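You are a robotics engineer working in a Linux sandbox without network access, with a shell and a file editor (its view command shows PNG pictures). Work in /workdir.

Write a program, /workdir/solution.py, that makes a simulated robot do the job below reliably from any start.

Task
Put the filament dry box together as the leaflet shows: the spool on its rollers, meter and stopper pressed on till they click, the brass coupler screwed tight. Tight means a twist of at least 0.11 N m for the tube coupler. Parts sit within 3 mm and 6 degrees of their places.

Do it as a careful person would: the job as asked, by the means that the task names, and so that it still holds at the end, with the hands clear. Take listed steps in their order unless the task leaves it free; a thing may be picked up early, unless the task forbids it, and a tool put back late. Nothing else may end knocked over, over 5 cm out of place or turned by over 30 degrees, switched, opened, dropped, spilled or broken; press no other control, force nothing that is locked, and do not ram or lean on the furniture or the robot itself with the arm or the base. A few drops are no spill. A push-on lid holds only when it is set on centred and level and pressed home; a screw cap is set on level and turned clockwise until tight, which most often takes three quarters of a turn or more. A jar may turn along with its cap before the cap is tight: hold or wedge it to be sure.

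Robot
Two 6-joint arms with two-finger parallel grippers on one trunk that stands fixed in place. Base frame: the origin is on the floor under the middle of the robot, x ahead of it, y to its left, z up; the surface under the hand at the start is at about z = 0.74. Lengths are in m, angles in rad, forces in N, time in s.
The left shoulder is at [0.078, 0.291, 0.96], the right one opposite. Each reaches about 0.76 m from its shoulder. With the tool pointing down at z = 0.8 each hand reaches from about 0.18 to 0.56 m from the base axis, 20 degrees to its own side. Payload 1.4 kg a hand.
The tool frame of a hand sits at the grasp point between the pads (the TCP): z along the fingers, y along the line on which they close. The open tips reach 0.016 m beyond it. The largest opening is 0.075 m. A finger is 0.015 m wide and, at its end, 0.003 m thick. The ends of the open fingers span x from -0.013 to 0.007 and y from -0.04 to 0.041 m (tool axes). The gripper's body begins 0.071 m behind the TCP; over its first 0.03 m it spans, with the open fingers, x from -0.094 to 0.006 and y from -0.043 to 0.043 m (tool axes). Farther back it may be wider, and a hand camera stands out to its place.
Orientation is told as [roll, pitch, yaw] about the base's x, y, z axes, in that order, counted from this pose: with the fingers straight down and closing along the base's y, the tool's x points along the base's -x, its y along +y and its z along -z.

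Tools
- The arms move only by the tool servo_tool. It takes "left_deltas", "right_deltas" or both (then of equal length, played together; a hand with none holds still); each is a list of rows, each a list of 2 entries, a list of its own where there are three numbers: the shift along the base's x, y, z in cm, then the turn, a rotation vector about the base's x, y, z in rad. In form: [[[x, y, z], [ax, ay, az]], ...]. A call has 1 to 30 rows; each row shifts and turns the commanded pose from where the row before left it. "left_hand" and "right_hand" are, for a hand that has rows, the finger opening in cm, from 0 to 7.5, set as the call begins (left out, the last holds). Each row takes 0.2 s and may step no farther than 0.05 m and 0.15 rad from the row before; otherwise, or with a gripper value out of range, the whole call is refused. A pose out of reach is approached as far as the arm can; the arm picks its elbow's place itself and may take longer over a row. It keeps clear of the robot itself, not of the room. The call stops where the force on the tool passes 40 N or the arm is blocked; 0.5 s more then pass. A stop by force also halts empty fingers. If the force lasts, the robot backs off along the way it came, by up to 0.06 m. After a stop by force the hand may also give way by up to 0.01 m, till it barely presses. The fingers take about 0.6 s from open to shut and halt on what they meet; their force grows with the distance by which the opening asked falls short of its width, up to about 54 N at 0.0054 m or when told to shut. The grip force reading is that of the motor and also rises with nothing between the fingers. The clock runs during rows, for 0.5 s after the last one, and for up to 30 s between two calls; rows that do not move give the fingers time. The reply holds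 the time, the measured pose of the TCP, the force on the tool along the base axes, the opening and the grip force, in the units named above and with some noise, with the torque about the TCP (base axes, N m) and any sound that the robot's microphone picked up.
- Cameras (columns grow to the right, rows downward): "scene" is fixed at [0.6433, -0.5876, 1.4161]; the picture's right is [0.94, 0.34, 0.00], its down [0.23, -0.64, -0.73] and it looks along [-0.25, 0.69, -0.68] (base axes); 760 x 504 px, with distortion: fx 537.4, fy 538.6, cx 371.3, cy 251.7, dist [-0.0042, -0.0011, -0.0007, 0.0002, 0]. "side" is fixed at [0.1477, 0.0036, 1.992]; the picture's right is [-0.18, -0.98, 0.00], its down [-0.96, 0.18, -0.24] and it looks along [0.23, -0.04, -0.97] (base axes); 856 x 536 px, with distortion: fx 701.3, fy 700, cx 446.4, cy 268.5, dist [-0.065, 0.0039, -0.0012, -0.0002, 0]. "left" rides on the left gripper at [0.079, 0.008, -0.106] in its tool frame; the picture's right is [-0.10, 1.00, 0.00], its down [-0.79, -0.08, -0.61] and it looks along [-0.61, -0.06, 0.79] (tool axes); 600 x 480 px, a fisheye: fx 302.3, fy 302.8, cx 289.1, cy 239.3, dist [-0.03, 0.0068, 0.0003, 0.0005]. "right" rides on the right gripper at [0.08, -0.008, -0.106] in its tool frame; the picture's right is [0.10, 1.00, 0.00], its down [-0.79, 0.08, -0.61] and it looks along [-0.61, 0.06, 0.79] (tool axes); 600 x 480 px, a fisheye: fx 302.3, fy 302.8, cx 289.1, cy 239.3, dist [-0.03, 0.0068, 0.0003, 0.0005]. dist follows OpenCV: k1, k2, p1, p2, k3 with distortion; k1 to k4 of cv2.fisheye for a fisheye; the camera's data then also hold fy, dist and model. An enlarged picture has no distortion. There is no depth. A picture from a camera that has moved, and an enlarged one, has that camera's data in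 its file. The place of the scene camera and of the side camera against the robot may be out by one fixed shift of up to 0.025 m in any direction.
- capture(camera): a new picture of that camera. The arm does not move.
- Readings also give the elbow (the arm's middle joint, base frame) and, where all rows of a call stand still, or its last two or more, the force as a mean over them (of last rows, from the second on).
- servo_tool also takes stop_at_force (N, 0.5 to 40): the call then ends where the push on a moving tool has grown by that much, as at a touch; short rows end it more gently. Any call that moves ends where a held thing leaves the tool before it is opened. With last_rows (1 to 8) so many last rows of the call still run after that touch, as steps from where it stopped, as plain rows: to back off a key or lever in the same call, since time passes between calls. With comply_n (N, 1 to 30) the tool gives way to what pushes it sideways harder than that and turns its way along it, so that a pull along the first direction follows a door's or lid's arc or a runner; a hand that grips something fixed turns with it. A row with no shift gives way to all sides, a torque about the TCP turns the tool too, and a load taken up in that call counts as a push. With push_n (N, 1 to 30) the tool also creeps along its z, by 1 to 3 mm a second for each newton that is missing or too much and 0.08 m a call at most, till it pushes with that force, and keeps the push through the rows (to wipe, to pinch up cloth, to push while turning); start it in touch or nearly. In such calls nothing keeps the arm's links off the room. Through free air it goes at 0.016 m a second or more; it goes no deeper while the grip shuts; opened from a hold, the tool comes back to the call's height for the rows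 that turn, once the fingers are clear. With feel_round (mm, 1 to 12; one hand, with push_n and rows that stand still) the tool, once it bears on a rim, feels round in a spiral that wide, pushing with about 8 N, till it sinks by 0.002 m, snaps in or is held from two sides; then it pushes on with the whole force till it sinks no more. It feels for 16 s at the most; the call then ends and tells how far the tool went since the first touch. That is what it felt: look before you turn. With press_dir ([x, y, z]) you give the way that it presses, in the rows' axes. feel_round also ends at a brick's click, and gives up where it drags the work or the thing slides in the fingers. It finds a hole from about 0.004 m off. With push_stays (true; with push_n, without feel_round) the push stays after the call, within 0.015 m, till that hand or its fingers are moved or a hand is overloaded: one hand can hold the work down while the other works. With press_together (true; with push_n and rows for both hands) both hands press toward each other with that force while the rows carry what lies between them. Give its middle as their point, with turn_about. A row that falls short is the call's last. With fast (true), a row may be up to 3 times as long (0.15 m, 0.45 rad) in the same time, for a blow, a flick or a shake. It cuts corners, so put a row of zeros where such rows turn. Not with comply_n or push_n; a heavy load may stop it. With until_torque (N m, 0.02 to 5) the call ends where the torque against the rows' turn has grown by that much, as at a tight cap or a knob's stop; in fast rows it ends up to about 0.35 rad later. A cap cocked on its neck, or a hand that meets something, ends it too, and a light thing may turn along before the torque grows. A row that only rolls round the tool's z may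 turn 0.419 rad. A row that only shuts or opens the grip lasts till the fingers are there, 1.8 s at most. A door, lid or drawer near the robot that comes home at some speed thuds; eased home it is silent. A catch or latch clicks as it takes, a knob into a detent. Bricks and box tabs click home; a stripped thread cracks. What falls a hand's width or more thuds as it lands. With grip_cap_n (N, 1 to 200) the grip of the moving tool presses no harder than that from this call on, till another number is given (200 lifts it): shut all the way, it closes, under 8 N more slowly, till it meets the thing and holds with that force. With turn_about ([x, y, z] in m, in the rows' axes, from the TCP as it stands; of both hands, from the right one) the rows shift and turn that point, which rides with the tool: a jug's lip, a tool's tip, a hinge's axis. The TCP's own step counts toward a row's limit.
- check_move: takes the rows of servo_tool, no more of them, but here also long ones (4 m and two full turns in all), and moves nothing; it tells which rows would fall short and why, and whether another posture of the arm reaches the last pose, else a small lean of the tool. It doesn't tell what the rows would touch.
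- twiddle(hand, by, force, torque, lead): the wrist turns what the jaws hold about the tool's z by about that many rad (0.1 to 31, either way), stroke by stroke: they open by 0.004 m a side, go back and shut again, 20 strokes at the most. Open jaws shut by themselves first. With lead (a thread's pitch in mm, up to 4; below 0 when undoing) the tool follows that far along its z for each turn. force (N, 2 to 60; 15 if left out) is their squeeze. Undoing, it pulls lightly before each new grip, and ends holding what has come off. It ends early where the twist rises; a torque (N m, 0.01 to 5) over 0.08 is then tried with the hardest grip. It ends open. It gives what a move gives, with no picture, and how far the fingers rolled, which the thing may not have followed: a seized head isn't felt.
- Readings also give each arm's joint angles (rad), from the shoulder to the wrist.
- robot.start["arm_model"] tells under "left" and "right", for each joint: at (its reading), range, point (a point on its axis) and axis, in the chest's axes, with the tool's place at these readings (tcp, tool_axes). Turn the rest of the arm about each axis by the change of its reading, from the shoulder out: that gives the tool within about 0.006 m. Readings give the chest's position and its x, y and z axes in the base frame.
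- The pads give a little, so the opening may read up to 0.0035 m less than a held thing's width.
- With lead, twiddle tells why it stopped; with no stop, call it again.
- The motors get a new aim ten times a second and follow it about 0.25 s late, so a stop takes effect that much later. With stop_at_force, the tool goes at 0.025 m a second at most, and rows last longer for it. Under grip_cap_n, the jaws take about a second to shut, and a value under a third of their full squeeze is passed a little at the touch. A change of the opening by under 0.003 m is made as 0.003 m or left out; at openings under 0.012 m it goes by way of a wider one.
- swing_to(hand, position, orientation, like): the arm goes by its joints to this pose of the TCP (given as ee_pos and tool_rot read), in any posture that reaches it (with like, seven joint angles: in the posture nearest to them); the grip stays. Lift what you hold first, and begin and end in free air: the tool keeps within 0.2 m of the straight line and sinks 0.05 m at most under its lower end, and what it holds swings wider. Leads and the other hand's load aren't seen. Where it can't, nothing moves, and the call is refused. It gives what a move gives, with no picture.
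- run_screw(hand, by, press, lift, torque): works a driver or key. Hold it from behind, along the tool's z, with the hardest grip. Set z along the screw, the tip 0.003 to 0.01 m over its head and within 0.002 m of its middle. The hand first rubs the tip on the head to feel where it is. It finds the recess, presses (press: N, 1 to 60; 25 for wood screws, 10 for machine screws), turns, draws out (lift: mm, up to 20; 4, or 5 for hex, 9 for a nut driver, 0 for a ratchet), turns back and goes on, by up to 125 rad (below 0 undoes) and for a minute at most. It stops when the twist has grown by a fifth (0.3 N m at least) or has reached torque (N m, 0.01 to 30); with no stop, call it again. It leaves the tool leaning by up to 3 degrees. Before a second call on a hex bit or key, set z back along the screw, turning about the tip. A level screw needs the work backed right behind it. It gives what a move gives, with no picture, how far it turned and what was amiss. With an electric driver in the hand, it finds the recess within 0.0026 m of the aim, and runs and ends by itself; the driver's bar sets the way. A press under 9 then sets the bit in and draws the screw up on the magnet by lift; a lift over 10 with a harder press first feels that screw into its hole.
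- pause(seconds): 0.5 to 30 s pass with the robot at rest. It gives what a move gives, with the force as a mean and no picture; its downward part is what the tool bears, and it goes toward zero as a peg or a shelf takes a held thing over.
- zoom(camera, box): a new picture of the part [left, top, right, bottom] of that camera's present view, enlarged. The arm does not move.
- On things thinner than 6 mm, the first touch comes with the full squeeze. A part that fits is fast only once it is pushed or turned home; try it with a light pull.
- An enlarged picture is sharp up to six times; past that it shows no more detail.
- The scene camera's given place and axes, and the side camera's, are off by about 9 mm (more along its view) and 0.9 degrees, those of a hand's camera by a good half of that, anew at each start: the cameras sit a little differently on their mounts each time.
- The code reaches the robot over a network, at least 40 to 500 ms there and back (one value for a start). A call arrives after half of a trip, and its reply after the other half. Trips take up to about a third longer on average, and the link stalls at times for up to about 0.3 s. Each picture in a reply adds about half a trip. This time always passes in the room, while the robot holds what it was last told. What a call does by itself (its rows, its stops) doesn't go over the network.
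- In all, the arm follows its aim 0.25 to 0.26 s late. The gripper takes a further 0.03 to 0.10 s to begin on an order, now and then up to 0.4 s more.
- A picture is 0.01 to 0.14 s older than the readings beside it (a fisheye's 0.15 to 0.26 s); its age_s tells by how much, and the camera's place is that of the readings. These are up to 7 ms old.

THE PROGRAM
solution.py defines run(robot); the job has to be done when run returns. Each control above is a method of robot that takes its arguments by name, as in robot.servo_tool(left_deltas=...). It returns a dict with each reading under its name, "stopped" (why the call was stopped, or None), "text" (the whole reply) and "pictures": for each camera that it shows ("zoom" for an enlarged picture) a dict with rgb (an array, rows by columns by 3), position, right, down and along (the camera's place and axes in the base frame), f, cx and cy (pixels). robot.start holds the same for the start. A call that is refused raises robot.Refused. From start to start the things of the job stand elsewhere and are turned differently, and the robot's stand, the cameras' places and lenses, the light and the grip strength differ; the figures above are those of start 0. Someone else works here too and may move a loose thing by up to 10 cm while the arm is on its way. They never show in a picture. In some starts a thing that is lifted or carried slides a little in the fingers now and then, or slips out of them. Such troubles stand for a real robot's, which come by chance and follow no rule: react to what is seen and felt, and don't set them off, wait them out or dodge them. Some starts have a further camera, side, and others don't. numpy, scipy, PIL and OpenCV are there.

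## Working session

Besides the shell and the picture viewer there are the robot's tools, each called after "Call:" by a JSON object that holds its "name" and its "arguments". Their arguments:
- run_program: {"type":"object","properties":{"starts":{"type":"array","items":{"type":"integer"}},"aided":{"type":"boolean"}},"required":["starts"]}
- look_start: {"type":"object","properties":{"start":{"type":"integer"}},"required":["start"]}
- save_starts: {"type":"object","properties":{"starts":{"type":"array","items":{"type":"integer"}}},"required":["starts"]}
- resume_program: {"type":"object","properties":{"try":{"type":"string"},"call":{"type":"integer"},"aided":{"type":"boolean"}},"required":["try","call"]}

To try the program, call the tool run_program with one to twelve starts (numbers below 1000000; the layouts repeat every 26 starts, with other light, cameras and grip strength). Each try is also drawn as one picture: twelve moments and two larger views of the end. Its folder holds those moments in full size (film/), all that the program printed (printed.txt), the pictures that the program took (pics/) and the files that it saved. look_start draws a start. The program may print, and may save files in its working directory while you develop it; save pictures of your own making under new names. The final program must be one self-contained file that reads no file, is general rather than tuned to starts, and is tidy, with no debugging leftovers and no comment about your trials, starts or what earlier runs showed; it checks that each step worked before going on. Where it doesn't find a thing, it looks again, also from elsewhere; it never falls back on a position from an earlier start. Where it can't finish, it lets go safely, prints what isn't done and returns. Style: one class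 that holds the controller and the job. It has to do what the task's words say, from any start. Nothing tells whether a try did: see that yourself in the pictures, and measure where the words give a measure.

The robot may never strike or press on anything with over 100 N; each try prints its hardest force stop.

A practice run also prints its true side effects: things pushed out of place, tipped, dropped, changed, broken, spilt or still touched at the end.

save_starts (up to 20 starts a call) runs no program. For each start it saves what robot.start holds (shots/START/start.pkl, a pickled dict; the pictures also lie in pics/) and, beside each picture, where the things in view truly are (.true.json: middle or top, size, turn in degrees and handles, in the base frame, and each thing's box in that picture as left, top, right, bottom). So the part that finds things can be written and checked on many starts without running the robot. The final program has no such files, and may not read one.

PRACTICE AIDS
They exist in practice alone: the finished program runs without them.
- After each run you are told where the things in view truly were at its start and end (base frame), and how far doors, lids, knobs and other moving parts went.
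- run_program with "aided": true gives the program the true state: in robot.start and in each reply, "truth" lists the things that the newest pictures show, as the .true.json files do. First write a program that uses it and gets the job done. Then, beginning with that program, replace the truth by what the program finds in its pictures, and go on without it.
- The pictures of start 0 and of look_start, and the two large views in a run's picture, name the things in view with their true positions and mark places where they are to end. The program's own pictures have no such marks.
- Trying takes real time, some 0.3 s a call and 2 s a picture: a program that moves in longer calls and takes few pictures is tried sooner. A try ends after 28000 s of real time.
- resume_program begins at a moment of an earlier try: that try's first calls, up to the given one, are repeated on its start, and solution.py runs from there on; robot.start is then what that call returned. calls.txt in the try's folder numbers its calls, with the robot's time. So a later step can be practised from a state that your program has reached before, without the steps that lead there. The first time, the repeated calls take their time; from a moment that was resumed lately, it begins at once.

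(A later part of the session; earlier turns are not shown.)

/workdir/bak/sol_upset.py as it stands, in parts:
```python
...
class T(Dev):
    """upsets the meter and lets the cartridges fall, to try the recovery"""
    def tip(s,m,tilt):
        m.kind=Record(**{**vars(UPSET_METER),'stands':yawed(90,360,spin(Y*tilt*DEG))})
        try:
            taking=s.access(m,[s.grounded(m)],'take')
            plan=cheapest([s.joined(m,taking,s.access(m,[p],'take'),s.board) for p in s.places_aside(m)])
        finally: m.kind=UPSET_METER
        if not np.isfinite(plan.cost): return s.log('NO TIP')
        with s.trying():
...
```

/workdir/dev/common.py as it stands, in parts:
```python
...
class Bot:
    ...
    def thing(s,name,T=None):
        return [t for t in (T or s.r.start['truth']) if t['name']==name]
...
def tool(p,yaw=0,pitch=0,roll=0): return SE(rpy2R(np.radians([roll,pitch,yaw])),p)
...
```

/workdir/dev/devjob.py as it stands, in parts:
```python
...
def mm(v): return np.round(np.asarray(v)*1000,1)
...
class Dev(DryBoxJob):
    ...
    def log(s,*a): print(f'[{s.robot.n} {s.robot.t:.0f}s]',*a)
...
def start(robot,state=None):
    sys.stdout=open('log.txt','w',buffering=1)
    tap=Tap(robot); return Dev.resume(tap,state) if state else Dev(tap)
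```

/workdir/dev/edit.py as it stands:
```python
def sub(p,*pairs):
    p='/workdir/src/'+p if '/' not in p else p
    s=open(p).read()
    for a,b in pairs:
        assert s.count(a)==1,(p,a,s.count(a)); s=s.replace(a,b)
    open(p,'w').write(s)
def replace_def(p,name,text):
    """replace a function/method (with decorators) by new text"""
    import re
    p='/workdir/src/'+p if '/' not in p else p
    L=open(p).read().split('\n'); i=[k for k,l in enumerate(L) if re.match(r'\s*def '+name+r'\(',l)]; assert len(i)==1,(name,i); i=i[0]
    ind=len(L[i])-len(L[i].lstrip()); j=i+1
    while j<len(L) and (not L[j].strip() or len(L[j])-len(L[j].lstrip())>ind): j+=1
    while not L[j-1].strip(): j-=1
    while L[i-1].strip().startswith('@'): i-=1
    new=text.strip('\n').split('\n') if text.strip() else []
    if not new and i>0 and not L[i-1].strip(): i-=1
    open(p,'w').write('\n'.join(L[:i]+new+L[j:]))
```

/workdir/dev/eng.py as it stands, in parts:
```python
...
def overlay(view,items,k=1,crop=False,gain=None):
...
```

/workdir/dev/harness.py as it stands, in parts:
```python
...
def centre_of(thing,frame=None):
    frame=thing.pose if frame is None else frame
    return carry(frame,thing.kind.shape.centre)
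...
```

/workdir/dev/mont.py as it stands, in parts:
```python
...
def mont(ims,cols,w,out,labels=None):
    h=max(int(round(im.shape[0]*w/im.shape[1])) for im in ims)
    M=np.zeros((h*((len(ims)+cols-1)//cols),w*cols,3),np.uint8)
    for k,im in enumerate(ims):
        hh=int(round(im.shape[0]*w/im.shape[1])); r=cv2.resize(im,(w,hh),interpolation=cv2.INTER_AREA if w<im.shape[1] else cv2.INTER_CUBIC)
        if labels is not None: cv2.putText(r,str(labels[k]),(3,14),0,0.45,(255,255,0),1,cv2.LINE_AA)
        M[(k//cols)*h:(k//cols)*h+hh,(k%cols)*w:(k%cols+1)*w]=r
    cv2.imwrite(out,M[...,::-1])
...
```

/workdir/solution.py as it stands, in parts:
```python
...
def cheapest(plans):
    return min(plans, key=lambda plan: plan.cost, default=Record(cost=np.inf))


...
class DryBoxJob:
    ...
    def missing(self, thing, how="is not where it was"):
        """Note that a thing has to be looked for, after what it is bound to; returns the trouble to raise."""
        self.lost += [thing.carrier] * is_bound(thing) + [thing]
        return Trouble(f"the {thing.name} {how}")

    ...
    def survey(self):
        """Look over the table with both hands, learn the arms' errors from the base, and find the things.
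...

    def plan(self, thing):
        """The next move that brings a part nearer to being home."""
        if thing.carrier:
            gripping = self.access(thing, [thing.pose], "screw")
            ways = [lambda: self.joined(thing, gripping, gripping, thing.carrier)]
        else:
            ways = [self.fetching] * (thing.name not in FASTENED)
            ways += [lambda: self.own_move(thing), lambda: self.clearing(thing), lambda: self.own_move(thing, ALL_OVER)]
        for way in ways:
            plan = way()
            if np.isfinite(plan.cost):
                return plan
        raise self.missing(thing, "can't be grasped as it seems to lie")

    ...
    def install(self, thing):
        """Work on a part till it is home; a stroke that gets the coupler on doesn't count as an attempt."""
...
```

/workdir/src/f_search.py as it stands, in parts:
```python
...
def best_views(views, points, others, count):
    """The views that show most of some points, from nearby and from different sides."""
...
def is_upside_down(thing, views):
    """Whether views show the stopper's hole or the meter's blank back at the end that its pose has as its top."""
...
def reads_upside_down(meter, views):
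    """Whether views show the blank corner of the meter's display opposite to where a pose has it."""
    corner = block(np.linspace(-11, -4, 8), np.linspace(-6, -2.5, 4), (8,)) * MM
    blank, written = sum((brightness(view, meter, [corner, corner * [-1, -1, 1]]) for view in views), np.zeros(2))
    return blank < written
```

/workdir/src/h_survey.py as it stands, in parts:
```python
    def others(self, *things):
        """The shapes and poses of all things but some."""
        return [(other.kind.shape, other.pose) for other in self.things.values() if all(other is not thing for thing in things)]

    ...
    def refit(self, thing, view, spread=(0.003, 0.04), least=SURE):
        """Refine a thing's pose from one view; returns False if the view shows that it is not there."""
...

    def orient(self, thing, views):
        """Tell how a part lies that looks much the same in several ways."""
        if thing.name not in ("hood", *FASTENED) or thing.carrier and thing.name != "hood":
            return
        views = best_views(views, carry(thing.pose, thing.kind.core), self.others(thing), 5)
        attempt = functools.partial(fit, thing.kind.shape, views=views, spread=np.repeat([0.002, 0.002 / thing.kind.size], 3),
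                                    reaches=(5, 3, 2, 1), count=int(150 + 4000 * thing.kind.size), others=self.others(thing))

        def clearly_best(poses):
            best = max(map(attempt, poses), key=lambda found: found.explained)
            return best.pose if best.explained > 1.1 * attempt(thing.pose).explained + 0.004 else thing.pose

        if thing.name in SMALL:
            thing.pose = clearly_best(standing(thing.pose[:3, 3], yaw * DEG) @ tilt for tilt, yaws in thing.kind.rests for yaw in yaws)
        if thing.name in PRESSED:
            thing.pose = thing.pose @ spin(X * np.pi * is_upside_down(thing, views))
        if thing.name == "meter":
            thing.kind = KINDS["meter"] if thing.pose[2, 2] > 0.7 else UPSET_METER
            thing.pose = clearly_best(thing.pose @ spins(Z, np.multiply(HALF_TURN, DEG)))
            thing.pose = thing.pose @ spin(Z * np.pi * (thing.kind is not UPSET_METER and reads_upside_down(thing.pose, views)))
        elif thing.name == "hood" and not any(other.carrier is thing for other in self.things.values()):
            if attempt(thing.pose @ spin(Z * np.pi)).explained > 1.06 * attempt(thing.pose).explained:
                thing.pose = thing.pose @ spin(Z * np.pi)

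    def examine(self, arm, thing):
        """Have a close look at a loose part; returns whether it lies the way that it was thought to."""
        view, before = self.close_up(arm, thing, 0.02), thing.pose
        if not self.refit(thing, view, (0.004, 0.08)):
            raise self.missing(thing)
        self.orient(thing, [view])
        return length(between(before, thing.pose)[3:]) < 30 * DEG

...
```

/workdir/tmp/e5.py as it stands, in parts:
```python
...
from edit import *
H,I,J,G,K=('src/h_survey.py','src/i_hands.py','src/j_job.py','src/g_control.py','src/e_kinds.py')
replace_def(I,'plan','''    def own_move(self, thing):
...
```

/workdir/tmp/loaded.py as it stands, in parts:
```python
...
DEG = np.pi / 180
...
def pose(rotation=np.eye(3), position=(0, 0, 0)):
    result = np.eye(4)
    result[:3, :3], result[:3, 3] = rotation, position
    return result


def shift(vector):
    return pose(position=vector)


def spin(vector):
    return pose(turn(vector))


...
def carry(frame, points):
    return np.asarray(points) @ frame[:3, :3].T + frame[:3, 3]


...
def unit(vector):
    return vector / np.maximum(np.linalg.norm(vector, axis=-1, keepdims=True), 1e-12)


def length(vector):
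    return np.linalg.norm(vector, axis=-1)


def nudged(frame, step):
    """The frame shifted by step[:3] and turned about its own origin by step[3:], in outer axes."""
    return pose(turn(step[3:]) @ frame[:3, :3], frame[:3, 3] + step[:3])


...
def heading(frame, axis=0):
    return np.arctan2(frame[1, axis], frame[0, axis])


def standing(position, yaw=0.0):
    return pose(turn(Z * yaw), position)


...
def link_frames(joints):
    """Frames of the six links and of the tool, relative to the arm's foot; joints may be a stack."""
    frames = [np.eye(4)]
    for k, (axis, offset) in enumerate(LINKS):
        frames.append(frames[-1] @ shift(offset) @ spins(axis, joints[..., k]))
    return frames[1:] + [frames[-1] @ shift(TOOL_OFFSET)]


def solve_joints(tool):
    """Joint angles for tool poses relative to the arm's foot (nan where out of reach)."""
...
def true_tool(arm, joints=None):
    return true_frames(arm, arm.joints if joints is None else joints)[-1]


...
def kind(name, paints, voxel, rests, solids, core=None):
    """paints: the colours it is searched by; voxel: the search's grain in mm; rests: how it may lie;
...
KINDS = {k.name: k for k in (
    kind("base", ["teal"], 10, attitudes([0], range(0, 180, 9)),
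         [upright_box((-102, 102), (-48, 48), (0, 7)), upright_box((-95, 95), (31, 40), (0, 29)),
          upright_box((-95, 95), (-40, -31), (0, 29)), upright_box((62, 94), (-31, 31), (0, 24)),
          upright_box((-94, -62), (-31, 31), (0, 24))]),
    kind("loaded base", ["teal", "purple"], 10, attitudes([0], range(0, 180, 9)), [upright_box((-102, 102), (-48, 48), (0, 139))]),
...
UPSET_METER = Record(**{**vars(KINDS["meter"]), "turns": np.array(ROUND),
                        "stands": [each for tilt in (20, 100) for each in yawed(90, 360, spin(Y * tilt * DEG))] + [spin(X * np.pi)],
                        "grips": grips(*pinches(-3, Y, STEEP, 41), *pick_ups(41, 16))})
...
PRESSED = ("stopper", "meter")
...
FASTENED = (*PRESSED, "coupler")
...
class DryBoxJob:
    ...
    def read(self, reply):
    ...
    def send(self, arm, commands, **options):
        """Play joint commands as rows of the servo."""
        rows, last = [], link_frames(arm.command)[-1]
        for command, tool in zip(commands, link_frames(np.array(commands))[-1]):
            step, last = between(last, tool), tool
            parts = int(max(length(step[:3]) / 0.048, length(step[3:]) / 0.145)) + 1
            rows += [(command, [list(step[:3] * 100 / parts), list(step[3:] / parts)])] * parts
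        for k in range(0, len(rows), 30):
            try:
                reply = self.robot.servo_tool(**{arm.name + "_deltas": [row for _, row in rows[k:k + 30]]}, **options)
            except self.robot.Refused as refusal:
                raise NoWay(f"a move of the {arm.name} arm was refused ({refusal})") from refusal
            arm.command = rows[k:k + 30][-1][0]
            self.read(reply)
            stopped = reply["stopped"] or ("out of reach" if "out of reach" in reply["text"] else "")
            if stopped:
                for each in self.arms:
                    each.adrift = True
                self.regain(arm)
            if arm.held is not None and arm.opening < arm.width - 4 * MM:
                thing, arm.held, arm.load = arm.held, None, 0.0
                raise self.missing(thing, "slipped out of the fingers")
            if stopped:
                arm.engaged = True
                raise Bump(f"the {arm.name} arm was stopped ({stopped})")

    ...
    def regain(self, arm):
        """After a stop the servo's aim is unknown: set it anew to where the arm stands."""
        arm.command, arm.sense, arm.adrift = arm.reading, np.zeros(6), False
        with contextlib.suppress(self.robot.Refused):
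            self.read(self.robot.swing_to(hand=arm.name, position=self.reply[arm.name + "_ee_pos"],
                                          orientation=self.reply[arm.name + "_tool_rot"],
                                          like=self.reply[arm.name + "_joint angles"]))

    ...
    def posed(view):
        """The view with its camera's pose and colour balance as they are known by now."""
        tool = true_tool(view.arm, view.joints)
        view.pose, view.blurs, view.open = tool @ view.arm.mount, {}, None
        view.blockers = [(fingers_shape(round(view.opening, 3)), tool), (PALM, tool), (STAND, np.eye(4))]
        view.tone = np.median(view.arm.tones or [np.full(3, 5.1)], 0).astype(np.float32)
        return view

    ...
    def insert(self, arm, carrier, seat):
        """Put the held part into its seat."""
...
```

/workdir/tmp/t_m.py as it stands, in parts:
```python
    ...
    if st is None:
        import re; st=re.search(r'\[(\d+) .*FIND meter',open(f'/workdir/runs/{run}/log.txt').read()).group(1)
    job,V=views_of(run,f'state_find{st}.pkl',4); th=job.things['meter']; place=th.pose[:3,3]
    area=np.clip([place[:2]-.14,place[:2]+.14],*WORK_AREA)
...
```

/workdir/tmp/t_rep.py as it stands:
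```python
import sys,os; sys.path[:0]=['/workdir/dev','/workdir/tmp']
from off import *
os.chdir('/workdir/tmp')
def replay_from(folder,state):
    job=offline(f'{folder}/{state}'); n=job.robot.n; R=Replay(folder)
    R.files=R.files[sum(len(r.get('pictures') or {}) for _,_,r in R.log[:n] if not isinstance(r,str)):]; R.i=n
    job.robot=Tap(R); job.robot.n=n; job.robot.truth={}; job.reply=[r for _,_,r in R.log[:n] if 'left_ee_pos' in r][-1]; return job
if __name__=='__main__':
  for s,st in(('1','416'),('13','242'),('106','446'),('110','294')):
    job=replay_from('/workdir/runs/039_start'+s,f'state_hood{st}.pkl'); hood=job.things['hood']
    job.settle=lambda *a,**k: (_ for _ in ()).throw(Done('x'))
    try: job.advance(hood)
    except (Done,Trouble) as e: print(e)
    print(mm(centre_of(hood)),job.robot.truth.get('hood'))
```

View /workdir/tmp/m.png

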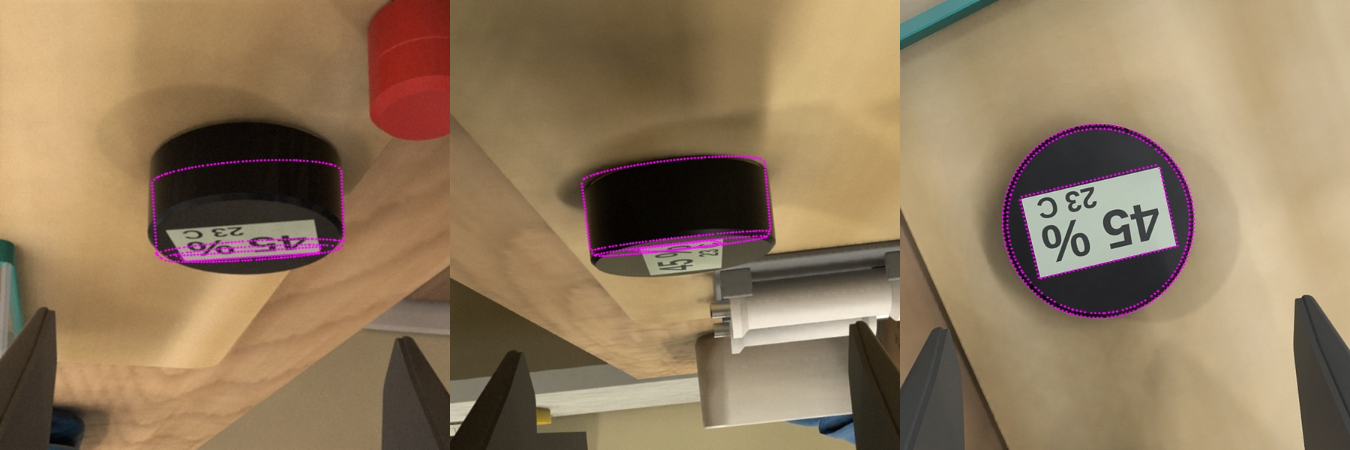

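```bash
cd /workdir; python3 - <<'E'
import sys; sys.path.insert(0,'dev')
from edit import *
s=open('src/h_survey.py').read(); a=s.index('    def orient('); b=s.index('    def examine(')
s=s[:a]+'''    def orient(self, thing, views):
        """Tell how a part lies that looks much the same in several ways."""
        if thing.name not in ("hood", *FASTENED) or thing.carrier and thing.name != "hood":
            return
        views = best_views(views, carry(thing.pose, thing.kind.core), self.others(thing), 5)
        attempt = functools.partial(fit, thing.kind.shape, views=views, spread=np.repeat([0.002, 0.002 / thing.kind.size], 3),
                                    reaches=(5, 3, 2, 1), count=int(150 + 4000 * thing.kind.size), others=self.others(thing))
        if thing.name in FASTENED:
            rests = [standing(thing.pose[:3, 3], yaw * DEG) @ tilt for tilt, yaws in thing.kind.rests for yaw in yaws]
            best = max(map(attempt, rests), key=lambda found: found.explained)
            if best.explained > 1.1 * attempt(thing.pose).explained + 0.004:
                thing.pose = best.pose
        if thing.name in PRESSED:
            thing.pose = thing.pose @ spin(X * np.pi * is_upside_down(thing, views))
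        if thing.name == "meter":
            face_up = thing.pose[2, 2] > 0.7
            thing.kind = KINDS["meter"] if face_up else UPSET_METER
            thing.pose = thing.pose @ spin(Z * np.pi * (face_up and reads_upside_down(thing.pose, views)))
        elif thing.name == "hood" and not any(other.carrier is thing for other in self.things.values()):
            if attempt(thing.pose @ spin(Z * np.pi)).explained > 1.06 * attempt(thing.pose).explained:
                thing.pose = thing.pose @ spin(Z * np.pi)

'''+s[b:]
open('src/h_survey.py','w').write(s)
E
cd tmp; cat > t_m2.py <<'E'
from t_rep import *
def run_to(job,n):
    """plays the tape up to call n; returns the view of that call"""
    R=job.robot.r
    while True:
        name,k,r=R.log[R.i]; rep=getattr(job.robot,name)(**k)
        if name=='servo_tool':
            arm=[a for a in job.arms if a.name+'_deltas' in k][0]; T=link_frames(arm.command)[-1]
            for d,w in k[arm.name+'_deltas']: T=nudged(T,np.r_[np.array(d)/100,w])
            arm.command=solve_joints(T); job.read(rep)
        elif name=='swing_to': job.read(rep)
        if R.i==n:
            arm=[a for a in job.arms if a.name==k['camera']][0]; p=rep['pictures']['zoom']
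            return job.posed(Record(rgb=p['rgb'],lens={q:p[q] for q in('f','cx','cy')},arm=arm,joints=arm.joints,opening=arm.opening))
if __name__=='__main__':
  ims=[]
  for s,st,n in((17,88,149),(19,59,89),(4,73,106),(10,59,88)):
    job=replay_from(f'/workdir/runs/042_start{s}',f'state_find{st}.pkl'); v=run_to(job,n); m=job.things['meter']; t=job.robot.truth['meter'][0]
    p=v.arm; tool=true_tool(p); ax=tool[:3,1]
    c=v.pose[:3,3]+v.pose[:3,:3]@unit(np.array([(300-v.lens['cx'])/v.lens['f'],(300-v.lens['cy'])/v.lens['f'],1]))*length(t['centre']+Z*.006-v.pose[:3,3])
    for sg in(1,-1):
        m.pose=shift(c)@spin(ax*sg*20*DEG)@spin(Z*1.); job.refit(m,v,(.004,.08)); job.orient(m,[v]); print(s,round(heading(m.pose)/DEG),t['yaw'],round(np.arccos(m.pose[2,2])/DEG))
        ims.append(overlay(v,[(m.kind.shape,m.pose)]))
  mont(ims,4,300,'m.png')
E
python3 t_m2.py | grep -v MOVED
```

```text
[149 411s]   refit meter sup 0.58 seen 0.83 moved [  -3.1   -5.6   -2.4  356.7   29.2 -235.7]
[149 411s]   ORIENT meter by 23 now 1 [0]
17 22 24.0 1
[149 411s]   refit meter sup 0.57 seen 0.83 moved [  -3.1   -5.5   -2.4 -335.7  -33.5  -41.7]
[149 411s]   ORIENT meter by 31 now 1 [0]
17 22 24.0 1Traceback (most recent call last):
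  File "/workdir/tmp/t_m2.py", line 18, in <module>
    job=replay_from(f'/workdir/runs/042_start{s}',f'state_find{st}.pkl'); v=run_to(job,n); m=job.things['meter']; t=job.robot.truth['meter'][0]
  File "/workdir/tmp/t_rep.py", line 5, in replay_from
    job=offline(f'{folder}/{state}'); n=job.robot.n; R=Replay(folder)
  File "/workdir/dev/off.py", line 5, in offline
    r=NoRobot(); r.truth={}; return Dev.resume(r,f'/workdir/states/{s}.pkl' if not str(s).endswith('pkl') else s)
                                    ~~~~~~~~~~^^^^^^^^^^^^^^^^^^^^^^^^^^^^^^^^^^^^^^^^^^^^^^^^^^^^^^^^^^^^^^^^^^^
  File "/workdir/dev/devjob.py", line 30, in resume
    s=cls.__new__(cls); d=U(open(path,'rb')).load(); tap.n=d.pop('_n'); tap.truth={**d.pop('_truth'),**tap.truth}
                            ~~~~^^^^^^^^^^^
FileNotFoundError: [Errno 2] No such file or directory: '/workdir/runs/042_start19/state_find59.pkl'
```

```bash
cd /workdir/tmp; sed -i "s|job=replay_from(f'/workdir/runs/042_start{s}',f'state_find{st}.pkl')|job=replay_from(f'/workdir/runs/042_start{s}','state_survey.pkl')|" t_m2.py; python3 t_m2.py | grep -vE "MOVED|refit|ORIENT|!!"
```

```text
17 22 24.0 1
17 22 24.0 1
19 81 89.0 1
19 100 89.0 1
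4 115 114.0 2
4 115 114.0 2
10 87 89.0 4
10 87 89.0 3
```

```bash
cd /workdir; for f in runs/0[234]*/log.txt runs/0[34]*/printed.txt; do grep -l "slipped" $f 2>/dev/null; done | while read f; do n=$(grep -n "slipped" $f | head -1 | cut -d: -f1); echo "$f | $(sed -n "${n}p" $f | cut -c14-50) | $(sed -n "$((n-3)),$((n-1))p" $f | grep -v '!!' | tail -1 | cut -c1-40) | $(sed -n "$((n+1)),$((n+12))p" $f | grep -E 'FIND|found' | head -2 | sed -E 's/\[[0-9]+ [0-9]+s\] +//; s/z-axis \[[^]]*\]//' | paste -sd' ' | cut -c1-150)"; done | sed 's/runs\///; s/_start/\//; s/\/log.txt//; s/\/printed.txt/ p/; s/out of the fingers//'
```

```text
021/22 |  the coupler slipped out of the finge | [389 608s]   settle [13.6 18.   5.2] ->  | FIND coupler [260.2  68.1 788.7] Trying again: the coupler was not found.
022/12 |  the coupler slipped out of the finge | [419 963s]   settle [ 0.4  0.7 -0.8] ->  | FIND coupler [ 431.4 -205.8  904.1] found [ 429.9 -219.2  905.1]  [([0.433, -0.218, 0.906], 0)]
026/7 |  the coupler slipped out of the finge | [803 1703s]   MOVED stopper to [429.  16 | FIND coupler [421.1 -19.6 902.9]
029/19 |  the roller 1 slipped out of the fing | [44 128s]   settle [-0.5  0.5 -0.4] -> [ | FIND roller 1 [ 289.9 -214.1  788.8] found [ 289.6 -207.   756.9]  [([0.285, -0.217, 0.759], 11), ([0.284, -0.278, 0.759], 4)]
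029/24 |  the coupler slipped out of the finge | [584 979s]   MOVED hood to [ 486. -148.  | FIND coupler [ 421.  -128.5  988.2]
030/19 |  the cartridge 1 slipped out of the f | [132 265s]   hold open 21.5 sup 0.49 see | FIND cartridge 1 [411.7 -85.6 846.4] found [497.3 -22.9 773. ]  [([0.49, -0.026, 0.775], 0), ([0.483, -0.123, 0.775], 0)]
030/20 |  the meter slipped  | [394 892s]   hold open 40.0 sup 0.61 see | FIND meter [ 563.4 -333.8 1088.5] Trying again: the meter was not found.
030/5 |  the stopper slipped out of the finge | [776 1376s]   hold open 16.2 sup 0.38 se | FIND stopper [388.3 201.2 824.9] found [417.3 341.2 747.9]  [([0.426, 0.338, 0.748], 0)]
031/46 |  the stopper slipped out of the finge | [193 478s]   hold open 16.1 sup 0.61 see | FIND stopper [ 319.5 -174.1  769.4] found [ 305.4 -178.3  753.1]  [([0.319, -0.176, 0.755], 90)]
032/32 |  the hood slipped . | [318 758s]   hold open 43.8 sup 0.53 see | FIND hood [432.8  85.3 904.3] found [442.4  65.5 829. ]  [([0.433, 0.065, 0.829], 0)]
032/49 |  the stopper slipped out of the finge | [382 871s]   hold open 16.2 sup 0.68 see | FIND stopper [ 224.2 -142.5  786.2] found [ 262.7 -193.6  756.2]  [([0.276, -0.184, 0.755], 90)]
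034/47 |  the hood slipped . | [252 593s]   hold open 43.9 sup 0.45 see | FIND hood [468.  146.3 909.9] Trying again: the hood was not found.
034/55 |  the hood slipped . | [393 772s]   hold open 45.0 sup 0.20 see | FIND hood [439.  223.  886.2] Trying again: the hood was not found.
039/106 |  the cartridge 2 slipped out of the f | [168 325s]   hold open 21.4 sup 0.50 see | FIND cartridge 2 [388.1 -40.5 812.2] found [350.  -75.5 779.7]  [([0.344, -0.074, 0.775], 0), ([0.493, -0.078, 0.783], 0)]
041/24 |  the coupler slipped out of the finge | [752 1415s]   settle [3.3 7.3 4.5] -> [- | FIND coupler [287.2 120.7 784.8] found [286.6 117.8 750.7]  [([0.293, 0.113, 0.749], 0)]
033/29 p |  the coupler slipped out of the finge | Trying again: the left hand met somethin | 
038/105 p |  the cartridge 2 slipped out of the f |  | 
038/106 p |  the hood slipped . |  | 
038/108 p |  the cartridge 2 slipped out of the f |  | 
038/111 p |  the coupler slipped out of the finge |  | 
040/122 p |  the cartridge 2 slipped out of the f |  | Trying again: the cartridge 2 was not found. Trying again: the cartridge 2 was not found.
040/126 p |  the coupler slipped out of the finge |  | sed: invalid option -- '2'
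Usage: sed [OPTION]... {script-only-if-no-other-script} [input-file]...

  -n, --quiet, --silent
                 suppress automatic printing of pattern space
      --debug
                 annotate program execution
  -e script, --expression=script
                 add the script to the commands to be executed
  -f script-file, --file=script-file
                 add the contents of script-file to the commands to be executed
  --follow-symlinks
                 follow symlinks when processing in place
  -i[SUFFIX], --in-place[=SUFFIX]
                 edit files in place (makes backup if SUFFIX supplied)
  -l N, --line-length=N
                 specify the desired line-wrap length for the 'l' command
  --posix
                 disable all GNU extensions.
  -E, -r, --regexp-extended
                 use extended regular expressions in the script
                 (for portability use POSIX -E).
  -s, --separate
                 consider files as separate rather than as a single,
                 continuous long stream.
      --sandbox
                 operate in sandbox mode (disable e/r/w commands).
  -u, --unbuffered
                 load minimal amounts of data from the input files and flush
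                 the output buffers more often
  -z, --null-data
                 separate lines by NUL characters
      --help     display this help and exit
      --version  output version information and exit

If no -e, --expression, -f, or --file option is given, then the first
non-option argument is taken as the sed script to interpret.  All
remaining arguments are names of input files; if no input files are
specified, then the standard input is read.

GNU sed home page: <https://www.gnu.org/software/sed/>.
General help using GNU software: <https://www.gnu.org/gethelp/>.
sed: invalid option -- '2'
Usage: sed [OPTION]... {script-only-if-no-other-script} [input-file]...

  -n, --quiet, --silent
                 suppress automatic printing of pattern space
      --debug
                 annotate program execution
  -e script, --expression=script
                 add the script to the commands to be executed
  -f script-file, --file=script-file
                 add the contents of script-file to the commands to be executed
  --follow-symlinks
                 follow symlinks when processing in place
  -i[SUFFIX], --in-place[=SUFFIX]
                 edit files in place (makes backup if SUFFIX supplied)
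  -l N, --line-length=N
                 specify the desired line-wrap length for the 'l' command
  --posix
                 disable all GNU extensions.
  -E, -r, --regexp-extended
                 use extended regular expressions in the script
                 (for portability use POSIX -E).
  -s, --separate
                 consider files as separate rather than as a single,
                 continuous long stream.
      --sandbox
                 operate in sandbox mode (disable e/r/w commands).
  -u, --unbuffered
                 load minimal amounts of data from the input files and flush
                 the output buffers more often
  -z, --null-data
                 separate lines by NUL characters
      --help     display this help and exit
      --version  output version information and exit

If no -e, --expression, -f, or --file option is given, then the first
non-option argument is taken as the sed script to interpret.  All
remaining arguments are names of input files; if no input files are
specified, then the standard input is read.

GNU sed home page: <https://www.gnu.org/software/sed/>.
General help using GNU software: <https://www.gnu.org/gethelp/>.
sed: invalid option -- '2'
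Usage: sed [OPTION]... {script-only-if-no-other-script} [input-file]...

  -n, --quiet, --silent
                 suppress automatic printing of pattern space
      --debug
                 annotate program execution
  -e script, --expression=script
                 add the script to the commands to be executed
  -f script-file, --file=script-file
                 add the contents of script-file to the commands to be executed
  --follow-symlinks
                 follow symlinks when processing in place
  -i[SUFFIX], --in-place[=SUFFIX]
                 edit files in place (makes backup if SUFFIX supplied)
  -l N, --line-length=N
                 specify the desired line-wrap length for the 'l' command
  --posix
                 disable all GNU extensions.
  -E, -r, --regexp-extended
                 use extended regular expressions in the script
                 (for portability use POSIX -E).
  -s, --separate
                 consider files as separate rather than as a single,
                 continuous long stream.
      --sandbox
                 operate in sandbox mode (disable e/r/w commands).
  -u, --unbuffered
                 load minimal amounts of data from the input files and flush
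                 the output buffers more often
  -z, --null-data
                 separate lines by NUL characters
      --help     display this help and exit
      --version  output version information and exit

If no -e, --expression, -f, or --file option is given, then the first
non-option argument is taken as the sed script to interpret.  All
remaining arguments are names of input files; if no input files are
specified, then the standard input is read.

GNU sed home page: <https://www.gnu.org/software/sed/>.
General help using GNU software: <https://www.gnu.org/gethelp/>.
sed: invalid option -- '2'
Usage: sed [OPTION]... {script-only-if-no-other-script} [input-file]...

  -n, --quiet, --silent
                 suppress automatic printing of pattern space
      --debug
                 annotate program execution
  -e script, --expression=script
                 add the script to the commands to be executed
  -f script-file, --file=script-file
                 add the contents of script-file to the commands to be executed
  --follow-symlinks
                 follow symlinks when processing in place
  -i[SUFFIX], --in-place[=SUFFIX]
                 edit files in place (makes backup if SUFFIX supplied)
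  -l N, --line-length=N
                 specify the desired line-wrap length for the 'l' command
  --posix
                 disable all GNU extensions.
  -E, -r, --regexp-extended
                 use extended regular expressions in the script
                 (for portability use POSIX -E).
  -s, --separate
                 consider files as separate rather than as a single,
                 continuous long stream.
      --sandbox
                 operate in sandbox mode (disable e/r/w commands).
  -u, --unbuffered
                 load minimal amounts of data from the input files and flush
                 the output buffers more often
  -z, --null-data
                 separate lines by NUL characters
      --help     display this help and exit
      --version  output version information and exit

If no -e, --expression, -f, or --file option is given, then the first
non-option argument is taken as the sed script to interpret.  All
remaining arguments are names of input files; if no input files are
specified, then the standard input is read.

GNU sed home page: <https://www.gnu.org/software/sed/>.
General help using GNU software: <https://www.gnu.org/gethelp/>.
sed: invalid option -- '1'
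Usage: sed [OPTION]... {script-only-if-no-other-script} [input-file]...

  -n, --quiet, --silent
                 suppress automatic printing of pattern space
      --debug
                 annotate program execution
  -e script, --expression=script
                 add the script to the commands to be executed
  -f script-file, --file=script-file
                 add the contents of script-file to the commands to be executed
  --follow-symlinks
                 follow symlinks when processing in place
  -i[SUFFIX], --in-place[=SUFFIX]
                 edit files in place (makes backup if SUFFIX supplied)
  -l N, --line-length=N
                 specify the desired line-wrap length for the 'l' command
  --posix
                 disable all GNU extensions.
  -E, -r, --regexp-extended
                 use extended regular expressions in the script
                 (for portability use POSIX -E).
  -s, --separate
                 consider files as separate rather than as a single,
                 continuous long stream.
      --sandbox
                 operate in sandbox mode (disable e/r/w commands).
  -u, --unbuffered
                 load minimal amounts of data from the input files and flush
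                 the output buffers more often
  -z, --null-data
                 separate lines by NUL characters
      --help     display this help and exit
      --version  output version information and exit

If no -e, --expression, -f, or --file option is given, then the first
non-option argument is taken as the sed script to interpret.  All
remaining arguments are names of input files; if no input files are
specified, then the standard input is read.

GNU sed home page: <https://www.gnu.org/software/sed/>.
General help using GNU software: <https://www.gnu.org/gethelp/>.
sed: invalid option -- '1'
Usage: sed [OPTION]... {script-only-if-no-other-script} [input-file]...

  -n, --quiet, --silent
                 suppress automatic printing of pattern space
      --debug
                 annotate program execution
  -e script, --expression=script
                 add the script to the commands to be executed
  -f script-file, --file=script-file
                 add the contents of script-file to the commands to be executed
  --follow-symlinks
                 follow symlinks when processing in place
  -i[SUFFIX], --in-place[=SUFFIX]
                 edit files in place (makes backup if SUFFIX supplied)
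  -l N, --line-length=N
                 specify the desired line-wrap length for the 'l' command
  --posix
                 disable all GNU extensions.
  -E, -r, --regexp-extended
                 use extended regular expressions in the script
                 (for portability use POSIX -E).
  -s, --separate
                 consider files as separate rather than as a single,
                 continuous long stream.
      --sandbox
                 operate in sandbox mode (disable e/r/w commands).
  -u, --unbuffered
                 load minimal amounts of data from the input files and flush
                 the output buffers more often
  -z, --null-data
                 separate lines by NUL characters
      --help     display this help and exit
      --version  output version information and exit

If no -e, --expression, -f, or --file option is given, then the first
non-option argument is taken as the sed script to interpret.  All
remaining arguments are names of input files; if no input files are
specified, then the standard input is read.

GNU sed home page: <https://www.gnu.org/software/sed/>.
General help using GNU software: <https://www.gnu.org/gethelp/>.
```

```bash
cd /workdir; python3 - <<'E'
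s=open('bak/sol_upset.py').read()
a=s.index('    """upsets'); b=s.index('    def plan(')
s=s[:a]+'''    """lets the late parts fall, to try the recovery"""
    def assemble(s):
        s.dropped=[]; s.survey(); s.save('survey'); s.dice=np.random.default_rng(int(s.robot.start['pictures']['left']['rgb'].sum()))
        s.fetching=lambda: cheapest([]); harness.ATTEMPTS=7
        s.install(s.things['hood'])
        for name in ('meter','coupler','stopper'):
            try: s.install(s.things[name])
            except Trouble as e:
                s.log('GAVE UP',name,s.robot.truth.get(name)); s.lost=[]; s.unseen=[]; s.things[name].pose=shift(-Z)
    def screw(s,arm): return True
    def press(s,thing): thing.fast=True
    def save(s,tag):
        f=vars(s).pop('fetching',None); super().save(tag)
        if f: s.fetching=f
    def drive(s,arm,path,*a,**k):
        t=arm.held
        if t is not None and sys._getframe(1).f_code.co_name=='travel' and sys._getframe(2).f_code.co_name=='insert' and t.name in FASTENED and s.dropped.count(t.name)<2:
            s.dropped.append(t.name); path=np.array(path)
            n=max(2,int(len(path)*s.dice.uniform(.15,.95)))
            super().drive(arm,path[:n],*a,**k); s.log('DROP',t.name,mm(centre_of(t)).round()); arm.held=None; arm.load=0.
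            super().drive(arm,path[n:n+2] if len(path)>n else path[-1:],**{arm.name+'_hand':min(arm.opening*100+1.5,7.5)})
            raise s.missing(t,'was let fall')
        return super().drive(arm,path,*a,**k)
'''+s[b:]
open('bak/sol_late.py','w').write(s)
E
cp bak/sol_late.py solution.py; cp -r src bak/src_043
```

```text
(no output)
```

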